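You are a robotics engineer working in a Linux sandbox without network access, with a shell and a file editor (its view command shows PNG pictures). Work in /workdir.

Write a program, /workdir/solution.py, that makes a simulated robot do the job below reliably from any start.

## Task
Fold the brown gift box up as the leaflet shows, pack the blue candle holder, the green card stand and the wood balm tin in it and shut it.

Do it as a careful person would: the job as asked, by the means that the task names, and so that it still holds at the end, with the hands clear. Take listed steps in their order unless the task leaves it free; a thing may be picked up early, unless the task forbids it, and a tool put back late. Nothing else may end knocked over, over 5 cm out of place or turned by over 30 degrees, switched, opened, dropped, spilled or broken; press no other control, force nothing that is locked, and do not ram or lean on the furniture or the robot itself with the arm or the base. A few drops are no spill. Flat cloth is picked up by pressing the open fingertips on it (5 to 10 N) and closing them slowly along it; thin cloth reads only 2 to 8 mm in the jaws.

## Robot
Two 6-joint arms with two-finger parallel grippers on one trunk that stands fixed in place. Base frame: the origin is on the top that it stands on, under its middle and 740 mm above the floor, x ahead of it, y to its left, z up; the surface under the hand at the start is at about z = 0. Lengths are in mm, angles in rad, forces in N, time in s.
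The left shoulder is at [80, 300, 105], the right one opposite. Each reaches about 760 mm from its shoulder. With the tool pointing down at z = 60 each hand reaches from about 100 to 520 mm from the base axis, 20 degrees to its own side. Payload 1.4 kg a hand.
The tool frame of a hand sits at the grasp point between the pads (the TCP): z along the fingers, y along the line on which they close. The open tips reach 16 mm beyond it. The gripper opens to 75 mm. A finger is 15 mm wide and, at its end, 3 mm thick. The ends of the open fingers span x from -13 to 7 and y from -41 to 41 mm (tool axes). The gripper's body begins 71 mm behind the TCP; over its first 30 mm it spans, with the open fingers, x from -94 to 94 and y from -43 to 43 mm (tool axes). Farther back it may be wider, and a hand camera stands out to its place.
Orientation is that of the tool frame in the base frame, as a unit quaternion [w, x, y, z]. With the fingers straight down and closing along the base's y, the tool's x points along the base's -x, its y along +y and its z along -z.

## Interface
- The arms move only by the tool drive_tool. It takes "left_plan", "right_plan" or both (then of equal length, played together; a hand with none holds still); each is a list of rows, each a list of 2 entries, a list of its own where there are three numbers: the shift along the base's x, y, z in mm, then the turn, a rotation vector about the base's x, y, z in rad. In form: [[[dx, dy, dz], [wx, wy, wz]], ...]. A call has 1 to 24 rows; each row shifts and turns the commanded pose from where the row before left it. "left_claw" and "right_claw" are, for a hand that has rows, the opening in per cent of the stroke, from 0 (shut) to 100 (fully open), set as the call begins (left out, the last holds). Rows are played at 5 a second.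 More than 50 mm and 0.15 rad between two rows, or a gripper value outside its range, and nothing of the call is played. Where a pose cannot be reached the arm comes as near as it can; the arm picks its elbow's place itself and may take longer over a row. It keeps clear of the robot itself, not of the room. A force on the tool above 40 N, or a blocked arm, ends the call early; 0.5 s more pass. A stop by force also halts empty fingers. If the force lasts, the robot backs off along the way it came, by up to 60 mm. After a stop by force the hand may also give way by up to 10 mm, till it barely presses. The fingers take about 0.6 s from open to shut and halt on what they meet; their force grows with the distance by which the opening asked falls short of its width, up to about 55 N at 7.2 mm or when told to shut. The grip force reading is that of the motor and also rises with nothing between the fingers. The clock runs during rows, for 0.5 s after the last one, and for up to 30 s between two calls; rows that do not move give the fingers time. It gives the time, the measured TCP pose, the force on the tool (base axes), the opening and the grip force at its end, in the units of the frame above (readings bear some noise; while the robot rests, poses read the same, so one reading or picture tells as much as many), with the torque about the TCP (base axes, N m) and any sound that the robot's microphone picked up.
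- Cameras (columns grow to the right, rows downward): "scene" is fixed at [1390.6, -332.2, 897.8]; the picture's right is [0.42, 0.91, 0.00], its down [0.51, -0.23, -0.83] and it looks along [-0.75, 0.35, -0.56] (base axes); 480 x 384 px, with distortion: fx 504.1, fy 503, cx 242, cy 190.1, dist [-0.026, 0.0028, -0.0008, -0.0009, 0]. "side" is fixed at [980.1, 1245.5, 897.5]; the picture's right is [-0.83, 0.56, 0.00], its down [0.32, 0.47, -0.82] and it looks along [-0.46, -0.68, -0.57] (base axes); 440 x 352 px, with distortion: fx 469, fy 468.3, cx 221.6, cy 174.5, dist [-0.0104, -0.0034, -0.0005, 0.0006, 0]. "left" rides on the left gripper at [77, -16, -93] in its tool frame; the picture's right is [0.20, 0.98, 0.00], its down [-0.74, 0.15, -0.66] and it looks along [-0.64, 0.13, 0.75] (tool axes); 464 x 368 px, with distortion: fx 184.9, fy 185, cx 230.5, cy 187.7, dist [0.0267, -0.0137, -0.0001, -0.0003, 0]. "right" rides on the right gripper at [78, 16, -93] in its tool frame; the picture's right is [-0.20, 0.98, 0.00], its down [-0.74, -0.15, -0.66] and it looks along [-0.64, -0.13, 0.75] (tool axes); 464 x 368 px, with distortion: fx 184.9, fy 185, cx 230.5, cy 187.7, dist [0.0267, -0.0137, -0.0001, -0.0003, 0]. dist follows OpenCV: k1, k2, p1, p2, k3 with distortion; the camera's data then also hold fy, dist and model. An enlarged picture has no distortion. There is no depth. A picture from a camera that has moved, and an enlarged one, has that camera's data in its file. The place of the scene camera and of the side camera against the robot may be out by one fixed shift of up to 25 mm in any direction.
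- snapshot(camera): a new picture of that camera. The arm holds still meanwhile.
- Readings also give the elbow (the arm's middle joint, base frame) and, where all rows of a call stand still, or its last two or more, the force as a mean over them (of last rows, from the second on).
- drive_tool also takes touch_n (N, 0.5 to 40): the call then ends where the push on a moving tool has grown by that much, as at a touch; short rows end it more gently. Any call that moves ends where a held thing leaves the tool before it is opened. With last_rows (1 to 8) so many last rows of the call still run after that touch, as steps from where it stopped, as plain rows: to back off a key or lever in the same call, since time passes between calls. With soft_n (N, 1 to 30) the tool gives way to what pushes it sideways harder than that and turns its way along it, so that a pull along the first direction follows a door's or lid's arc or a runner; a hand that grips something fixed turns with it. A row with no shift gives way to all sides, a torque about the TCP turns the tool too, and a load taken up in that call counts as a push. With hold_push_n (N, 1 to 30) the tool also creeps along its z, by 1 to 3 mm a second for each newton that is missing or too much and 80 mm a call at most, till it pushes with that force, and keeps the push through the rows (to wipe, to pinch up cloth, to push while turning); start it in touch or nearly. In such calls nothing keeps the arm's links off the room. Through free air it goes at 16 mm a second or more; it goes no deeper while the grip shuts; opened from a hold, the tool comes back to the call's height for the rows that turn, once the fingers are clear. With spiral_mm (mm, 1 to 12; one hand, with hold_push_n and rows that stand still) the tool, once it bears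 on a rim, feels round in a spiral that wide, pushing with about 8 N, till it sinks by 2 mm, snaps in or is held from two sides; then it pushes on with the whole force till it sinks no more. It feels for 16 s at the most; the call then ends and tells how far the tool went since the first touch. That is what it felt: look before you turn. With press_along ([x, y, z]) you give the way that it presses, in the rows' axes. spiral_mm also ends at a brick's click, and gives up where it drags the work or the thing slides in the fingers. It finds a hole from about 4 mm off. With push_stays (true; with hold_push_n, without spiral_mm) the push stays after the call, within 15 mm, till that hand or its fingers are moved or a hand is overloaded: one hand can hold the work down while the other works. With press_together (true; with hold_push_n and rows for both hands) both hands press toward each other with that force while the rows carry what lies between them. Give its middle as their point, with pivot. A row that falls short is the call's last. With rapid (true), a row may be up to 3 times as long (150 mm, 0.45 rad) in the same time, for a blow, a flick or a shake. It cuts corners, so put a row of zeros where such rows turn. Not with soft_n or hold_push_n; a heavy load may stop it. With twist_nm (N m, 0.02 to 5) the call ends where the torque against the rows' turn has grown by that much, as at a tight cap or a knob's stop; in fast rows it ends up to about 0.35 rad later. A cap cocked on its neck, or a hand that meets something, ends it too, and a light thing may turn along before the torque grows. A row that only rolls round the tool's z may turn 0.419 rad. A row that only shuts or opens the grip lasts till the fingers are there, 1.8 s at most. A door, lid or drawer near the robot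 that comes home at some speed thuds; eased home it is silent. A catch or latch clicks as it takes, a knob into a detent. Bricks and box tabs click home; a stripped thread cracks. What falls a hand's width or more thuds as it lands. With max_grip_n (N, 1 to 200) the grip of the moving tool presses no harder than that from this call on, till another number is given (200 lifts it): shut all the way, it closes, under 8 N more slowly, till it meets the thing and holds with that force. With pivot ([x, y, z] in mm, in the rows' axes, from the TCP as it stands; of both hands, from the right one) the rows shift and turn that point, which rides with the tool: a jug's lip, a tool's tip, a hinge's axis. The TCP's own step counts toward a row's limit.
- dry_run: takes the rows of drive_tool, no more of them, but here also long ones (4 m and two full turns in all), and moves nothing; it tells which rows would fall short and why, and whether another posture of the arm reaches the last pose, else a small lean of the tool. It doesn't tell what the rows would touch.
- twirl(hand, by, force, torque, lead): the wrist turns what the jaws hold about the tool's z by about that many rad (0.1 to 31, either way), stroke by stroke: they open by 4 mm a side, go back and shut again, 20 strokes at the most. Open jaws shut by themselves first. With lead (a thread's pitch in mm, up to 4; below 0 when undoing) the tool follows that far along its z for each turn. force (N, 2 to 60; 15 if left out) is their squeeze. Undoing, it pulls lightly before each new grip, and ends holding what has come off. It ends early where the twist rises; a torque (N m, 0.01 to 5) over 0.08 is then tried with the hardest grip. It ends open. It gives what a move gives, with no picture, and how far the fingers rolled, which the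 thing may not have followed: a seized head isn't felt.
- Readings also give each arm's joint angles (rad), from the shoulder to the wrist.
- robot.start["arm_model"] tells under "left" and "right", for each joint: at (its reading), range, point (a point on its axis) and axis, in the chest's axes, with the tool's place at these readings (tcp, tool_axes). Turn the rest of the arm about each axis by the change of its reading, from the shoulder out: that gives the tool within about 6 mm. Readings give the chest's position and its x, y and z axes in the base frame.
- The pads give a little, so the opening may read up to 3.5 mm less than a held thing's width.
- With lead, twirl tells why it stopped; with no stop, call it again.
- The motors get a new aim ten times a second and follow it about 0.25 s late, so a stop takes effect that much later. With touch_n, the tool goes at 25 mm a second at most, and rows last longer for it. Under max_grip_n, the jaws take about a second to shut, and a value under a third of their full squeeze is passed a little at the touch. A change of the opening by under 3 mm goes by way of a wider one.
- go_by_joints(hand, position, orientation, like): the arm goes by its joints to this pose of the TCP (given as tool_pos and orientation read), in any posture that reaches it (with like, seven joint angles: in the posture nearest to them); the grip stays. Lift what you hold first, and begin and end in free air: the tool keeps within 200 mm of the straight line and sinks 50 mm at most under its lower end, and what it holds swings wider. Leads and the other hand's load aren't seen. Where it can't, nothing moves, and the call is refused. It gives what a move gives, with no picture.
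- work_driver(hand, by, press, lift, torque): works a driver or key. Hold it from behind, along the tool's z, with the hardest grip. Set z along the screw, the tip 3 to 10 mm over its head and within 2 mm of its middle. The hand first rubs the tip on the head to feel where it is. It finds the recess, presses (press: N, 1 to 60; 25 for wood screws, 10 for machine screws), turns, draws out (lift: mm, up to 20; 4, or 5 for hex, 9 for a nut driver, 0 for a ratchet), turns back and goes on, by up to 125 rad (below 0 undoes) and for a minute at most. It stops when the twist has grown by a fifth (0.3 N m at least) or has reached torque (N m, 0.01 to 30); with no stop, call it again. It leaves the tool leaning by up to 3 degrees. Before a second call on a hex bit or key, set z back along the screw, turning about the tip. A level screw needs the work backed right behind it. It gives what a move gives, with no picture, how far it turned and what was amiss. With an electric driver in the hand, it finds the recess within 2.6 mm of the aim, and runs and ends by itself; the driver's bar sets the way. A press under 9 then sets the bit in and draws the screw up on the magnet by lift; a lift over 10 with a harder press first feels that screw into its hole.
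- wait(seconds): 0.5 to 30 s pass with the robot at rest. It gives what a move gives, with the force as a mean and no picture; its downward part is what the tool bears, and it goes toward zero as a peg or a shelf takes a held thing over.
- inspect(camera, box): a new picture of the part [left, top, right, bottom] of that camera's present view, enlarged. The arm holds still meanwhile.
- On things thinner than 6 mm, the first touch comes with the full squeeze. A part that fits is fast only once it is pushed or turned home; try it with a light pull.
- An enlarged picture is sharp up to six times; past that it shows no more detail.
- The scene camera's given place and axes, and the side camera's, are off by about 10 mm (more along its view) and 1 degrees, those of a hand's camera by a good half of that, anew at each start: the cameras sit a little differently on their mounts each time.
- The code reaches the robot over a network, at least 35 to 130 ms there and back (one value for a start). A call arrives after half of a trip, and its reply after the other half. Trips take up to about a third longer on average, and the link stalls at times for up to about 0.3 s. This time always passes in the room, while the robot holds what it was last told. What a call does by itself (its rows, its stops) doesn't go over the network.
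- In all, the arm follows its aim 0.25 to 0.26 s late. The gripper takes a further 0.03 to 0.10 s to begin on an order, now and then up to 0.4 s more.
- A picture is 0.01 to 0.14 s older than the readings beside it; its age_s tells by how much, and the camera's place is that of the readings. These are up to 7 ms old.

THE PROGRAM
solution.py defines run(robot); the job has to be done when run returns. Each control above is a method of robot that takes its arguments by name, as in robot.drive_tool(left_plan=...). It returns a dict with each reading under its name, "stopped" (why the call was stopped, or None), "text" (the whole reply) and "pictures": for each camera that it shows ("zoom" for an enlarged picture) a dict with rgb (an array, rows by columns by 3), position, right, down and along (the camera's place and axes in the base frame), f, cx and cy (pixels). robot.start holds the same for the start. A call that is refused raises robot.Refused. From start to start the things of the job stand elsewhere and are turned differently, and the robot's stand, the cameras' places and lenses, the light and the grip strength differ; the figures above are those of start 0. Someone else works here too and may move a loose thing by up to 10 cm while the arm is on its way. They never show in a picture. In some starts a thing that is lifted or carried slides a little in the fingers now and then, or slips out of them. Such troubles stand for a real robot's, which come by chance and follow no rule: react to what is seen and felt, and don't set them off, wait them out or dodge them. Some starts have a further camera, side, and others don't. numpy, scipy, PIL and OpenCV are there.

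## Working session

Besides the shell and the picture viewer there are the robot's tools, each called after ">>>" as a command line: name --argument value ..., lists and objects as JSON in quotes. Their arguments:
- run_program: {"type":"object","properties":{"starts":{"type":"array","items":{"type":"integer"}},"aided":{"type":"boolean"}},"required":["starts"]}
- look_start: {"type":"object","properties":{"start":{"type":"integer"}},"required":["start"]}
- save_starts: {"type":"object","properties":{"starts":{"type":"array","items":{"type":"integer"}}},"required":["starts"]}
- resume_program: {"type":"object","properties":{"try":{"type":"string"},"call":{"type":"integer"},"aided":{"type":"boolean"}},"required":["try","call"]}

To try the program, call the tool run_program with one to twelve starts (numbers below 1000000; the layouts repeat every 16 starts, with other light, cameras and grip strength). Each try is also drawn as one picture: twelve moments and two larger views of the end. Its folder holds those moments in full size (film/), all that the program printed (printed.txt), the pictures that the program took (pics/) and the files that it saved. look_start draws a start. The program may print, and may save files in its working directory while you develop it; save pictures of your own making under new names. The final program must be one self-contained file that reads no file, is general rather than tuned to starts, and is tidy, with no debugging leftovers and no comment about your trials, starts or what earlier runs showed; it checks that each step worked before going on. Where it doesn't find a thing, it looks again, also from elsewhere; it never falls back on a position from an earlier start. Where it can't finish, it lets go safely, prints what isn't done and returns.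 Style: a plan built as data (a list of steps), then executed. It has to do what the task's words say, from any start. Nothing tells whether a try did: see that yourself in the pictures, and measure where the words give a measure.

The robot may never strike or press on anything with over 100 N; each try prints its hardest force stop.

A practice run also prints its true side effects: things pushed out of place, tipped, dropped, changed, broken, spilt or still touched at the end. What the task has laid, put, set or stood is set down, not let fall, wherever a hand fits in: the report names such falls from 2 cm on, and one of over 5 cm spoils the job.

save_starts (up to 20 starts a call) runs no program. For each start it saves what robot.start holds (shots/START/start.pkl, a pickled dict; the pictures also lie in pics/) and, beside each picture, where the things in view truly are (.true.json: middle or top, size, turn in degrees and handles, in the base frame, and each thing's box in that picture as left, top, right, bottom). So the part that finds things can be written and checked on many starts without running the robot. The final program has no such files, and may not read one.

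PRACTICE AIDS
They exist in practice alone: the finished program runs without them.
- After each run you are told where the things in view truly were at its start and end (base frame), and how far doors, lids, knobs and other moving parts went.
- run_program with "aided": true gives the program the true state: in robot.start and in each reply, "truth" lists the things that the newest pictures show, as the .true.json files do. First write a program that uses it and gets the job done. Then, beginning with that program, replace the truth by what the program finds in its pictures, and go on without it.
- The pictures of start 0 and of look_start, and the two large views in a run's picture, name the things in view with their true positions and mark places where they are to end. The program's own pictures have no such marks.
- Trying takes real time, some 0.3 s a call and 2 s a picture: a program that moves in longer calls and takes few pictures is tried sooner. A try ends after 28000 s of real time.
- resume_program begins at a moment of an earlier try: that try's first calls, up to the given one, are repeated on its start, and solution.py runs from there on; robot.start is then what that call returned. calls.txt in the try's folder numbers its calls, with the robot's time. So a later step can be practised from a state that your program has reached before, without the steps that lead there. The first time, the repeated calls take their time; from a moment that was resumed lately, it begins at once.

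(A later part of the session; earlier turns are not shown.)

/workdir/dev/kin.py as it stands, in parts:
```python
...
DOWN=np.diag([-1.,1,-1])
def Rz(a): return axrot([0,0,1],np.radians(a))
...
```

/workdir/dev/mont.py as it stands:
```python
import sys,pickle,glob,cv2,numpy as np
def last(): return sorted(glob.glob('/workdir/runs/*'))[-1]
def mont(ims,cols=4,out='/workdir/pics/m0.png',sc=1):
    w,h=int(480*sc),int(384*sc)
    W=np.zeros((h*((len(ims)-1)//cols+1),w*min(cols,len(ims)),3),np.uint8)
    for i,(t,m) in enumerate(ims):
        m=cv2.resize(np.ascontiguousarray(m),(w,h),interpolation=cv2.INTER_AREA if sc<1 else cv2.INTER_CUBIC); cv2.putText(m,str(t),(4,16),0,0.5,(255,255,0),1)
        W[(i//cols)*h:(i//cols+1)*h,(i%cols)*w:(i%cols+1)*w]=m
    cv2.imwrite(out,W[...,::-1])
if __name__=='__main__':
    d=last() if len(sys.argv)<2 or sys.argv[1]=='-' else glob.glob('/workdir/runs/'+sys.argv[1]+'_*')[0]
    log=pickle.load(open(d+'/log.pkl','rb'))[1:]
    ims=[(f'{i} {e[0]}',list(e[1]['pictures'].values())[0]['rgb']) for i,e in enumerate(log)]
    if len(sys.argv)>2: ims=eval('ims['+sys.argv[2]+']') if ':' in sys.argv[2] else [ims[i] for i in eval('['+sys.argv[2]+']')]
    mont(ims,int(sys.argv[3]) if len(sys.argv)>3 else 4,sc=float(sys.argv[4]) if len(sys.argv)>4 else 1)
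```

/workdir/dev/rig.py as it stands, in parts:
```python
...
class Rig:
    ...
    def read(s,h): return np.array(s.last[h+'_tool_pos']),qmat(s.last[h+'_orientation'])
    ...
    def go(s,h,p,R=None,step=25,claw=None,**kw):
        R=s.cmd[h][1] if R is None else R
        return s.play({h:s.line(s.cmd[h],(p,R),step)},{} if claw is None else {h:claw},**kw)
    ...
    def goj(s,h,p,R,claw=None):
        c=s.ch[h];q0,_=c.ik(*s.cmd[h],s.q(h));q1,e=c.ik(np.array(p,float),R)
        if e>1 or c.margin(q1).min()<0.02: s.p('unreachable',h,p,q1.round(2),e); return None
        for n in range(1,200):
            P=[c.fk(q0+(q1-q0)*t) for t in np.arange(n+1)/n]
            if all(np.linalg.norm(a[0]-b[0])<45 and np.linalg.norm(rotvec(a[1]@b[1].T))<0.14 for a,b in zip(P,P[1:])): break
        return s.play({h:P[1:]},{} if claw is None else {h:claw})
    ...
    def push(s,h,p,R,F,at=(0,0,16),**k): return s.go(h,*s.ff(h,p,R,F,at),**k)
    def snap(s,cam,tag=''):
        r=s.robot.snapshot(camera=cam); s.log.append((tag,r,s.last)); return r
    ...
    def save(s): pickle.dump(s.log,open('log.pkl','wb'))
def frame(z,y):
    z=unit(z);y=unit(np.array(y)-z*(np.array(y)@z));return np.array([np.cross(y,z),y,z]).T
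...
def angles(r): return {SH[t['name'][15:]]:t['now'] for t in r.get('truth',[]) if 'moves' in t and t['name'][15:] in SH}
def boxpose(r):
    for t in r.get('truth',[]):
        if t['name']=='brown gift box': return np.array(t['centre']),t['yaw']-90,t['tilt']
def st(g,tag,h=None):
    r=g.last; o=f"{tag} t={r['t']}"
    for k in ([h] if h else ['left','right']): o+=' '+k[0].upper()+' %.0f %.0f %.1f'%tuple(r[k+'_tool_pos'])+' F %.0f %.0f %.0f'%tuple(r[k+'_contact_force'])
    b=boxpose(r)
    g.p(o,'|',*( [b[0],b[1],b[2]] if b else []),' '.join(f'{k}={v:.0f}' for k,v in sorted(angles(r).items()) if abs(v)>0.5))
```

View /workdir/pics/m0.png

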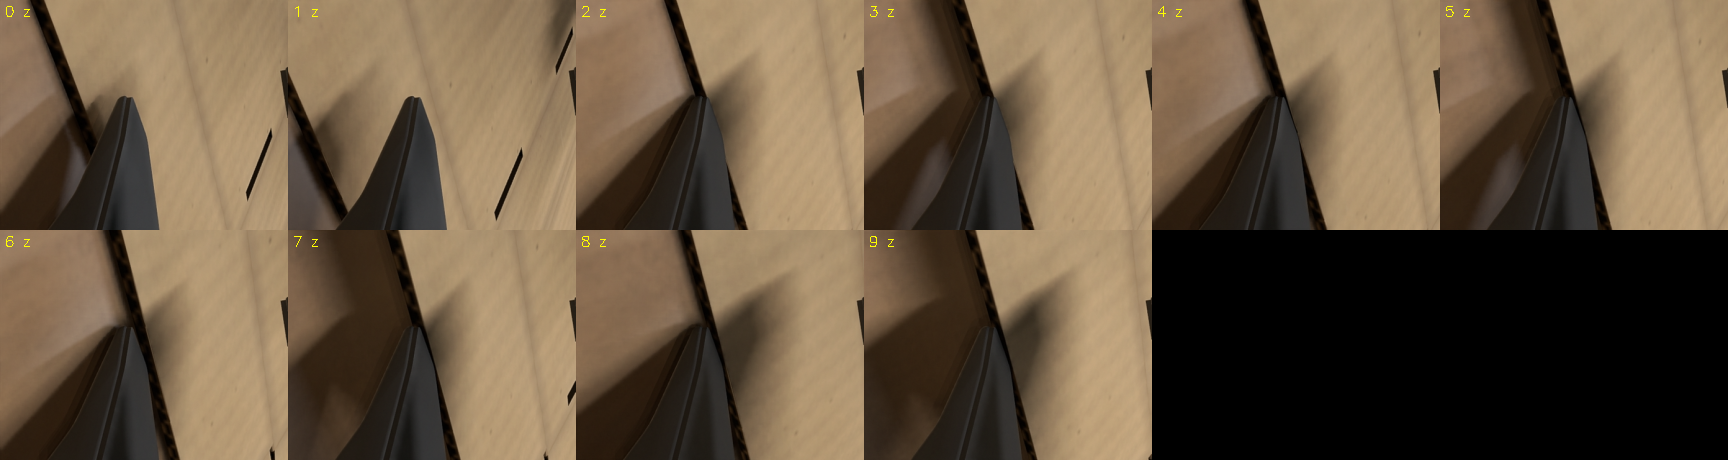

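```bash
cd /workdir
cat > solution.py <<'E'
import sys; sys.path.insert(0,'/workdir/dev')
from rig import *
def run(robot):
    g=Rig(robot); c,a,_=boxpose(robot.start); c[2]=0; B=Rz(a)
    W=lambda *p:c+B@np.array(p,float)
    g.go('left',W(0,55,40),B@Rz(90)@DOWN,claw=100)
    g.go('left',W(0,55,5),step=5,touch_n=6); L=g.read('left')
    t=np.radians(54);f=6
    z=B@np.array([0,np.sin(t),-np.cos(t)]); R=frame(z,B@[0,1,0])
    tip=np.array([-2,-15,16.])
    g.goj('right',W(0,-148,22)-R@tip,R,claw=40)
    g.go('right',W(0,-148,-15)-R@tip,step=5,touch_n=4)
    p=g.read('right')[0]
    g.push('left',*L,B@[0,-3,-25])
    for i in (2,4,5):
        g.push('right',p+B@[0,3*i,0],R,B@[0,f*i/5+1,-4],tip,step=5); st(g,'in','right')
    p=g.read('right')[0];g.snap('right')
    h=p+B@[0,50,0]
    def arc(th,r,F):
        th=np.radians(th)
        g.push('right',h+B@[0,-r*np.cos(th),r*np.sin(th)],R,B@F,tip,step=50); g.last=robot.wait(seconds=.5); st(g,'up %.0f'%np.degrees(th),'right'); g.p('    ',(B.T@(g.read('right')[0]-g.cmd['right'][0])).round(1),g.last['right_mean force'])
    arc(15,50,[0,6,1]);g.snap('right');arc(30,49,[0,5,1]);g.snap('right');arc(45,45,[0,2,1]);g.snap('right')
    for th in (60,90,110,130):
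        for k in (th-15,th): arc(k,38,[0,0,0])
        g.snap('right')
        for k in (th-20,th-40,th-60): arc(max(k,12),38,[0,0,0])
        g.last=robot.wait(seconds=5); st(g,'wait','right')
    arc(10,45,[0,0,0])
    g.last=robot.wait(seconds=30); st(g,'wait','right');g.snap('right')
    g.save()
E
```

```text
(no output)
```

>>> run_program --starts '[9]' --aided true

```text
start 9: the program ran to its end; ended at 112 s after 70 calls; force stops 1, the hardest at 40 N; side effects: carton is still touched; picture: runs/014_start9/film.png
truly, at the start (base frame, mm): brown gift box middle [350.0, 282.0, 2.0], turned 101.0 degrees; blue candle holder middle [333.0, -25.0, 14.0], turned 96.0 degrees; brown gift box inside top [349.0, 282.0, 3.0], turned 101.0 degrees; green card stand middle [417.0, -16.0, 14.0], turned 96.0 degrees; wood balm tin middle [502.0, -8.0, 14.0], turned 96.0 degrees; folded green t-shirt middle [455.0, -245.0, 31.0], turned 91.0 degrees; brown gift box front wall middle [455.0, 302.0, 2.0], turned to -0.0 degrees (shut 90.0, open 0.0); folded green t-shirt middle [445.0, -249.0, 10.0], turned 89.0 degrees; brown gift box wall top middle [482.0, 307.0, 2.0], turned to -0.0 degrees (shut 90.0, open 0.0); brown gift box inner wall middle [509.0, 312.0, 2.0], turned to 0.0 degrees (shut 90.0, open 0.0); brown gift box right side middle [330.0, 391.0, 2.0], turned to 0.0 degrees (shut 90.0, open 0.0); brown gift box right front ear middle [435.0, 411.0, 2.0], turned to -0.0 degrees (shut 90.0, open 0.0); brown gift box left side middle [371.0, 173.0, 2.0], turned to 0.0 degrees (shut 90.0, open 0.0); brown gift box left front ear middle [476.0, 193.0, 2.0], turned to -0.0 degrees (shut 90.0, open 0.0); brown gift box back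 wall middle [246.0, 262.0, 2.0], turned to -0.0 degrees (shut 90.0, open 0.0); blue t-shirt middle [208.0, -283.0, 31.0], its own corners (two of the hem, then the upper outer ends) [[285.0, -276.0, 1.0], [213.0, -286.0, 1.0], [157.0, -182.0, 1.0], [262.0, -358.0, 1.0]], the middle of its top edge [123.0, -259.0, 5.0], 20% lying open
truly, at the end (base frame, mm): brown gift box middle [351.0, 291.0, 2.0], turned 98.0 degrees; blue candle holder middle [333.0, -25.0, 14.0], turned 96.0 degrees; brown gift box inside top [349.0, 290.0, 3.0], turned 98.0 degrees; green card stand middle [417.0, -16.0, 14.0], turned 96.0 degrees; wood balm tin middle [502.0, -8.0, 14.0], turned 96.0 degrees; brown gift box left side middle [366.0, 181.0, 4.0], turned to 6.0 degrees (shut 90.0, open 0.0); brown gift box right side middle [335.0, 401.0, 2.0], turned to 0.1 degrees (shut 90.0, open 0.0); brown gift box left back ear middle [261.0, 166.0, 4.0], turned to 0.0 degrees (shut 90.0, open 0.0); brown gift box back wall middle [245.0, 276.0, 2.0], turned to 0.0 degrees (shut 90.0, open 0.0); brown gift box left front ear middle [472.0, 196.0, 4.0], turned to -0.0 degrees (shut 90.0, open 0.0); brown gift box front wall middle [456.0, 305.0, 2.0], turned to 0.5 degrees (shut 90.0, open 0.0); brown gift box right back ear middle [231.0, 386.0, 2.0], turned to 0.1 degrees (shut 90.0, open 0.0); brown gift box right front ear middle [442.0, 415.0, 2.0], turned to 0.1 degrees (shut 90.0, open 0.0); brown gift box wall top middle [483.0, 309.0, 2.0], turned to -0.0 degrees (shut 90.0, open 0.0); brown gift box inner wall middle [511.0, 313.0, 2.0], turned to -0.0 degrees (shut 90.0, open 0.0); grey order tray middle [417.0, -16.0, 6.0], turned 96.0 degrees
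truly, parts that move: brown gift box front wall turns from 90 (shut) to 0 (open) degrees: -0 at the start, -0 to 0.6 on the way, 0.5 at the end; brown gift box wall top turns from 90 (shut) to 0 (open) degrees: -0 at the start, -0 to -0 on the way, -0 at the end; brown gift box inner wall turns from 90 (shut) to 0 (open) degrees: 0 at the start, 0 to 0 on the way, -0 at the end; brown gift box right side turns from 90 (shut) to 0 (open) degrees: 0 at the start, 0 to 0.1 on the way, 0.1 at the end; brown gift box right front ear turns from 90 (shut) to 0 (open) degrees: -0 at the start, -0 to 0.1 on the way, 0.1 at the end; brown gift box left side turns from 90 (shut) to 0 (open) degrees: 0 at the start, 0 to 24.3 on the way, 6 at the end; brown gift box left front ear turns from 90 (shut) to 0 (open) degrees: -0 at the start, -0 to -0 on the way, -0 at the end; brown gift box back wall turns from 90 (shut) to 0 (open) degrees: -0 at the start, -0 to 0.1 on the way, 0 at the end
```

```bash
cd /workdir; grep -v 'force on the tool ch' runs/014*/out.txt; python3 dev/mont.py - 0: 5 .75
```

```text
in t=12.4 R 375 138 22.7 F 0 -7 6 | [350. 282.   2.] 11.0 0 
in t=13.6 R 373 146 23.3 F 0 -8 5 | [350. 282.   2.] 11.0 0 
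in t=14.5 R 372 147 23.3 F 0 -12 6 | [350. 282.   2.] 11.0 0 
up 15 t=16.4 R 373 148 33.2 F 2 -7 -3 | [350. 282.   2.] 11.0 0 sM=8
     [  3.1 -11.2 -14. ] [2.56, -6.82, -2.62]
up 30 t=18.4 R 372 149 39.1 F 2 -7 -5 | [350. 282.   2.] 11.0 0 sM=14
     [  2.5 -14.  -18.3] [2.1, -7.55, -3.91]
up 45 t=20.3 R 371 153 46.4 F -1 -11 -1 | [350. 282.   2.] 10.0 0 sM=24
     [  0.7 -16.4 -14.6] [-1.73, -12.16, -0.86]
up 45 t=22.2 R 371 151 38.7 F 1 -12 4 | [350. 282.   2.] 10.0 0 sM=16
     [ -0.7 -18.6 -11.5] [1.7, -12.9, 3.11]
up 60 t=24.0 R 369 154 40.2 F -1 -18 2 | [350. 285.   2.] 10.0 0 sM=16
     [ -2.2 -23.  -16. ] [-1.01, -17.73, 2.23]
up 40 t=25.9 R 370 151 31.8 F 6 -6 2 | [350. 285.   2.] 10.0 0 sM=6
     [ -1.4 -16.2 -15.9] [4.71, -6.39, 0.94]
up 20 t=27.8 R 371 149 26.8 F -1 -6 1 | [350. 285.   2.] 10.0 0 sM=2
     [ -1.  -11.6  -9.5] [-0.65, -6.99, 1.29]
up 12 t=29.6 R 371 149 25.6 F 2 -6 3 | [350. 285.   2.] 10.0 0 sM=1
     [ -1.  -10.   -5.6] [1.4, -6.29, 3.0]
wait t=35.2 R 371 149 25.5 F 1 -6 4 | [350. 285.   2.] 10.0 0 sM=1
  !! ['stopped in row 1 (left hand): the force on the tool passed its limit at 40 N (the readings are from after the stop); the commanded pose is now the measured one']
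up 75 t=37.2 R 370 151 27.2 F 3 2 -1 | [350. 292.   2.] 8.0 0 fw=1 sM=8
     [1.4 0.2 0.4] [2.52, 1.93, -0.43]
up 90 t=39.2 R 364 197 63.7 F -4 -4 -1 | [350. 292.   2.] 8.0 0 sM=9
     [1.2 1.2 2.4] [-2.96, -2.55, 0.19]
up 70 t=41.1 R 367 186 59.4 F 2 3 -1 | [350. 292.   2.] 8.0 0 sM=9
     [2.4 2.4 0.4] [3.03, 2.69, -0.54]
up 50 t=42.9 R 369 174 52.7 F 4 3 -1 | [350. 292.   2.] 8.0 0 sM=9
     [1.5 1.7 0.3] [3.08, 2.64, -0.42]
up 30 t=44.7 R 371 166 43.3 F 4 3 -1 | [350. 292.   2.] 8.0 0 sM=9
     [2.1 2.  1. ] [2.57, 2.37, -0.55]
wait t=50.2 R 371 166 43.5 F 2 2 -0 | [350. 292.   2.] 8.0 0 sM=9
up 95 t=52.0 R 364 200 67.7 F -3 -3 -1 | [350. 292.   2.] 8.0 0 sM=9
     [1.6 1.1 6.5] [-3.09, -2.84, 0.08]
up 110 t=53.9 R 362 210 64.9 F -3 -3 0 | [350. 292.   2.] 8.0 0 sM=9
     [1.9 1.2 5.9] [-3.01, -2.73, -0.06]
up 90 t=55.7 R 365 198 62.4 F 3 2 0 | [350. 292.   2.] 8.0 0 sM=9
     [2.4 1.6 1.1] [2.93, 2.95, -0.28]
up 70 t=57.5 R 366 184 59.7 F 2 2 0 | [350. 292.   2.] 8.0 0 sM=9
     [1.3 0.8 0.7] [3.33, 3.05, -0.32]
up 50 t=59.3 R 367 174 53.4 F 3 2 -1 | [350. 292.   2.] 8.0 0 sM=9
     [0.2 2.2 1. ] [2.6, 2.89, -0.23]
wait t=64.9 R 367 174 53.6 F 2 2 0 | [350. 292.   2.] 8.0 0 sM=9
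up 115 t=66.7 R 360 216 61.9 F -3 -2 -1 | [350. 292.   2.] 8.0 0 sM=9
     [0.6 4.1 4.2] [-3.16, -2.84, 0.15]
up 130 t=68.5 R 359 224 57.0 F -3 -3 1 | [350. 292.   2.] 8.0 0 sM=9
     [1.2 3.6 4.6] [-3.28, -3.13, -0.16]
up 110 t=70.4 R 363 213 60.0 F 1 2 -1 | [350. 292.   2.] 8.0 0 sM=9
     [3.4 4.2 1. ] [1.32, 1.53, -0.37]
up 90 t=72.2 R 364 200 61.6 F 3 3 0 | [350. 291.   2.] 8.0 0 sM=9
     [2.3 3.7 0.3] [2.98, 2.84, -0.12]
up 70 t=74.1 R 367 186 59.7 F 3 3 0 | [350. 291.   2.] 8.0 0 sM=9
     [2.  3.  0.7] [2.94, 2.95, -0.38]
wait t=79.6 R 367 186 59.9 F 2 2 -1 | [350. 291.   2.] 8.0 0 sM=9
up 10 t=81.4 R 373 155 33.3 F 3 2 -1 | [350. 291.   2.] 8.0 0 sM=6
     [2.4 2.4 2.2] [2.87, 2.46, 0.02]
wait t=112.0 R 373 155 34.0 F 1 1 0 | [351. 291.   2.] 8.0 0 sM=6
```

View /workdir/pics/m0.png

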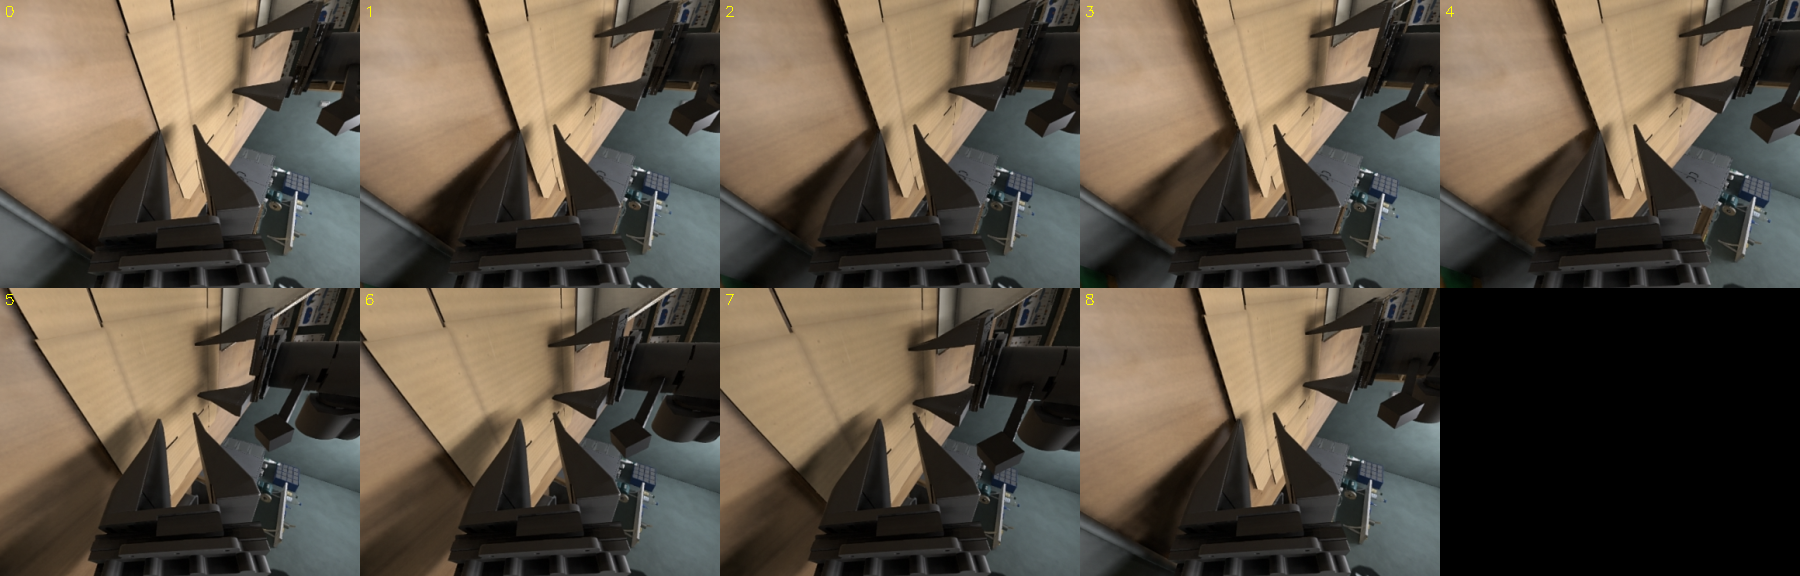

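```bash
cd /workdir; python3 - <<'E'
s=open('solution.py').read()
i=s.index("    arc(15,50")
s=s[:i]+'''    arc(15,50,[0,6,2]);arc(30,50,[0,6,1]);arc(42,50,[0,6,0]);g.snap('right')
    arc(25,65,[0,0,0]);arc(1,62,[0,0,0]);arc(3,36,[0,0,0]);g.snap('right');arc(25,36,[0,0,0])
    for th in (60,90,120,150):
        for k in (th-30,th-15,th): arc(k,36,[0,0,0])
        g.snap('right')
        for k in (th-20,th-40,th-60,th-80): arc(max(k,8),36,[0,0,0])
        g.last=robot.wait(seconds=5); st(g,'wait','right')
    arc(40,45,[0,0,0]);arc(10,45,[0,0,0])
    g.last=robot.wait(seconds=30); st(g,'wait','right');g.snap('right')
    g.save()
'''
s=s.replace("""st(g,'up %.0f'%np.degrees(th),'right'); g.p('    ',(B.T@(g.read('right')[0]-g.cmd['right'][0])).round(1),g.last['right_mean force'])""","""g.p('%.0f'%np.degrees(th),(B.T@(g.read('right')[0]-g.cmd['right'][0])).round(0),np.round(g.last['right_mean force']),angles(g.last).get('sM'),boxpose(g.last))""")
open('solution.py','w').write(s)
E
```

```text
(no output)
```

>>> run_program --starts '[9]' --aided true

```text
start 9: the program ran to its end; ended at 135 s after 95 calls; force stops 0; side effects: carton is still touched; picture: runs/015_start9/film.png
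truly, at the start (base frame, mm): brown gift box middle [350.0, 282.0, 2.0], turned 101.0 degrees; blue candle holder middle [333.0, -25.0, 14.0], turned 96.0 degrees; brown gift box inside top [349.0, 282.0, 3.0], turned 101.0 degrees; green card stand middle [417.0, -16.0, 14.0], turned 96.0 degrees; wood balm tin middle [502.0, -8.0, 14.0], turned 96.0 degrees; folded green t-shirt middle [455.0, -245.0, 31.0], turned 91.0 degrees; brown gift box front wall middle [455.0, 302.0, 2.0], turned to -0.0 degrees (shut 90.0, open 0.0); folded green t-shirt middle [445.0, -249.0, 10.0], turned 89.0 degrees; brown gift box wall top middle [482.0, 307.0, 2.0], turned to -0.0 degrees (shut 90.0, open 0.0); brown gift box inner wall middle [509.0, 312.0, 2.0], turned to 0.0 degrees (shut 90.0, open 0.0); brown gift box right side middle [330.0, 391.0, 2.0], turned to 0.0 degrees (shut 90.0, open 0.0); brown gift box right front ear middle [435.0, 411.0, 2.0], turned to -0.0 degrees (shut 90.0, open 0.0); brown gift box left side middle [371.0, 173.0, 2.0], turned to 0.0 degrees (shut 90.0, open 0.0); brown gift box left front ear middle [476.0, 193.0, 2.0], turned to -0.0 degrees (shut 90.0, open 0.0); brown gift box back wall middle [246.0, 262.0, 2.0], turned to -0.0 degrees (shut 90.0, open 0.0); blue t-shirt middle [208.0, -283.0, 31.0], its own corners (two of the hem, then the upper outer ends) [[285.0, -276.0, 1.0], [213.0, -286.0, 1.0], [157.0, -182.0, 1.0], [262.0, -358.0, 1.0]], the middle of its top edge [123.0, -259.0, 5.0], 20% lying open
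truly, at the end (base frame, mm): brown gift box middle [350.0, 285.0, 2.0], turned 99.0 degrees; blue candle holder middle [333.0, -25.0, 14.0], turned 96.0 degrees; brown gift box inside top [348.0, 285.0, 3.0], turned 99.0 degrees; green card stand middle [417.0, -16.0, 14.0], turned 96.0 degrees; wood balm tin middle [502.0, -8.0, 14.0], turned 96.0 degrees; brown gift box left side middle [365.0, 192.0, 25.0], turned to 73.5 degrees (shut 90.0, open 0.0); brown gift box right side middle [333.0, 395.0, 2.0], turned to 0.5 degrees (shut 90.0, open 0.0); brown gift box left back ear middle [260.0, 176.0, 25.0], turned to -1.1 degrees (shut 90.0, open 0.0); brown gift box back wall middle [245.0, 268.0, 2.0], turned to 0.1 degrees (shut 90.0, open 0.0); brown gift box left front ear middle [471.0, 209.0, 25.0], turned to -1.1 degrees (shut 90.0, open 0.0); brown gift box front wall middle [455.0, 301.0, 2.0], turned to 0.1 degrees (shut 90.0, open 0.0); brown gift box right back ear middle [228.0, 378.0, 2.0], turned to 0.1 degrees (shut 90.0, open 0.0); brown gift box right front ear middle [439.0, 411.0, 2.0], turned to 0.0 degrees (shut 90.0, open 0.0); brown gift box wall top middle [482.0, 306.0, 2.0], turned to -0.0 degrees (shut 90.0, open 0.0); brown gift box inner wall middle [510.0, 310.0, 2.0], turned to -0.0 degrees (shut 90.0, open 0.0); grey order tray middle [417.0, -16.0, 6.0], turned 96.0 degrees
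truly, parts that move: brown gift box front wall turns from 90 (shut) to 0 (open) degrees: -0 at the start, -0 to 0.2 on the way, 0.1 at the end; brown gift box wall top turns from 90 (shut) to 0 (open) degrees: -0 at the start, -0 to -0 on the way, -0 at the end; brown gift box inner wall turns from 90 (shut) to 0 (open) degrees: 0 at the start, 0 to 0 on the way, -0 at the end; brown gift box right side turns from 90 (shut) to 0 (open) degrees: 0 at the start, 0 to 0.5 on the way, 0.5 at the end; brown gift box right front ear turns from 90 (shut) to 0 (open) degrees: -0 at the start, -0 to -0 on the way, 0 at the end; brown gift box left side turns from 90 (shut) to 0 (open) degrees: 0 at the start, 0 to 136.1 on the way, 73.5 at the end; brown gift box left front ear turns from 90 (shut) to 0 (open) degrees: -0 at the start, -3.3 to -0 on the way, -1.1 at the end; brown gift box back wall turns from 90 (shut) to 0 (open) degrees: -0 at the start, -0 to 0.1 on the way, 0.1 at the end
```

```bash
cd /workdir; grep -v 'force on the tool ch' runs/015*/out.txt | sed 's/array//'; python3 dev/mont.py - 1: 4 .75
```

```text
in t=12.1 R 375 137 22.9 F 0 -7 6 | [350. 282.   2.] 11.0 0 
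in t=13.3 R 373 146 23.5 F 2 -6 6 | [350. 282.   2.] 11.0 0 
in t=14.2 R 372 147 23.5 F -2 -12 8 | [350. 282.   2.] 11.0 0 
15 [  3. -12. -16.] [ 2. -7. -3.] 10.1 (([350., 282.,   2.]), 11.0, 0)
30 [  2. -14. -19.] [ 2. -7. -4.] 15.2 (([350., 282.,   2.]), 11.0, 0)
42 [  2. -15. -15.] [ 4. -7. -1.] 28.0 (([350., 282.,   2.]), 10.0, 0)
25 [ 0. -4. -5.] [ 3.  2. -0.] 8.9 (([350., 282.,   2.]), 10.0, 0)
1 [-0. -2. -0.] [-0. -0.  1.] 8.9 (([350., 282.,   2.]), 10.0, 0)
3 [-1. -5. -1.] [-2. -4.  0.] 11.8 (([350., 282.,   2.]), 10.0, 0)
25 [-0. -6. -7.] [-1. -3. -3.] 19.5 (([350., 282.,   2.]), 10.0, 0)
30 [-0. -7. -9.] [-0. -3. -3.] 20.5 (([350., 282.,   2.]), 10.0, 0)
45 [ -0. -10. -10.] [ 1. -5. -2.] 27.4 (([350., 282.,   2.]), 10.0, 0)
60 [ -0. -11. -10.] [-2. -8. -2.] 37.9 (([350., 282.,   2.]), 10.0, 0)
40 [ 1. -6. -9.] [ 3.  0. -2.] 28.0 (([350., 282.,   2.]), 10.0, 0)
20 [ 1. -4. -6.] [ 3.  2. -1.] 19.6 (([350., 282.,   2.]), 10.0, 0)
8 [ 1. -2. -2.] [ 0. -1.  1.] 16.9 (([350., 282.,   2.]), 10.0, 0)
8 [ 1. -3. -2.] [-0. -1.  1.] 16.7 (([350., 282.,   2.]), 10.0, 0)
wait t=45.7 R 371 158 26.4 F -1 -0 1 | [350. 282.   2.] 10.0 0 sM=16
60 [ -0. -10. -10.] [-3. -8. -1.] 39.0 (([350., 282.,   2.]), 10.0, 0)
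75 [ -0. -14. -15.] [ 0. -8. -2.] 40.9 (([350., 282.,   2.]), 10.0, 0)
90 [ -0. -18. -17.] [ 1. -9. -1.] 44.3 (([350., 282.,   2.]), 10.0, 0)
70 [  1.  -8. -17.] [ 4.  3. -4.] 40.2 (([350., 282.,   2.]), 10.0, 0)
50 [  1.  -4. -12.] [ 4.  3. -3.] 35.2 (([350., 282.,   2.]), 10.0, 0)
30 [ 1. -2. -7.] [ 2.  2. -1.] 27.7 (([350., 282.,   2.]), 10.0, 0)
10 [ 1. -1. -2.] [-0. -0.  1.] 21.8 (([350., 282.,   2.]), 10.0, 0)
wait t=64.1 R 371 160 27.7 F 0 -1 1 | [350. 282.   2.] 10.0 0 sM=22
90 [  0. -15. -16.] [ -1. -12.  -1.] 49.8 (([350., 282.,   2.]), 10.0, 0)
105 [ -0. -19. -18.] [ -1. -14.  -1.] 52.3 (([350., 283.,   2.]), 10.0, 0)
120 [ -1. -22. -21.] [  0. -12.  -2.] 43.6 (([349., 285.,   2.]), 9.0, 0)
100 [  0. -12. -25.] [ 4.  2. -6.] 42.5 (([349., 285.,   2.]), 9.0, 0)
80 [ -0.  -9. -20.] [ 4.  3. -5.] 41.0 (([349., 285.,   2.]), 9.0, 0)
60 [ -0.  -5. -13.] [ 4.  3. -3.] 39.3 (([349., 285.,   2.]), 9.0, 0)
40 [-1. -3. -7.] [ 1.  1. -2.] 32.9 (([349., 284.,   2.]), 9.0, 0)
wait t=82.4 R 368 165 39.4 F 0 2 -2 | [350. 284.   2.] 9.0 0 sM=33
120 [ -1. -18. -11.] [ -1. -12.   1.] 85.8 (([350., 285.,   2.]), 9.0, 0)
135 [ -1. -16.  -7.] [  1. -11.   5.] 114.3 (([350., 285.,   2.]), 9.0, 0)
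150 [ -1. -16.  -3.] [ -0. -15.   7.] 136.1 (([350., 285.,   2.]), 9.0, 0)
130 [ -0. -11. -10.] [ 3. -4.  0.] 130.8 (([350., 285.,   2.]), 9.0, 0)
110 [ -0.  -6. -10.] [ 2.  0. -1.] 108.4 (([350., 285.,   2.]), 9.0, 0)
90 [-1. -3. -8.] [ 3.  2. -1.] 86.4 (([350., 285.,   2.]), 9.0, 0)
70 [ 0. -2. -5.] [ 1.  1. -0.] 73.6 (([350., 285.,   2.]), 9.0, 0)
wait t=100.8 R 366 181 52.7 F 1 2 0 | [350. 285.   2.] 9.0 0 beM=-1 feM=-1 sM=74
40 [-1. -2. -4.] [ 3.  2. -0.] 73.6 (([350., 285.,   2.]), 9.0, 0)
10 [-1. -1. -0.] [0. 0. 1.] 73.6 (([350., 285.,   2.]), 9.0, 0)
wait t=135.1 R 370 151 30.0 F -0 -0 -1 | [350. 285.   2.] 9.0 0 beM=-1 feM=-1 sM=74
```

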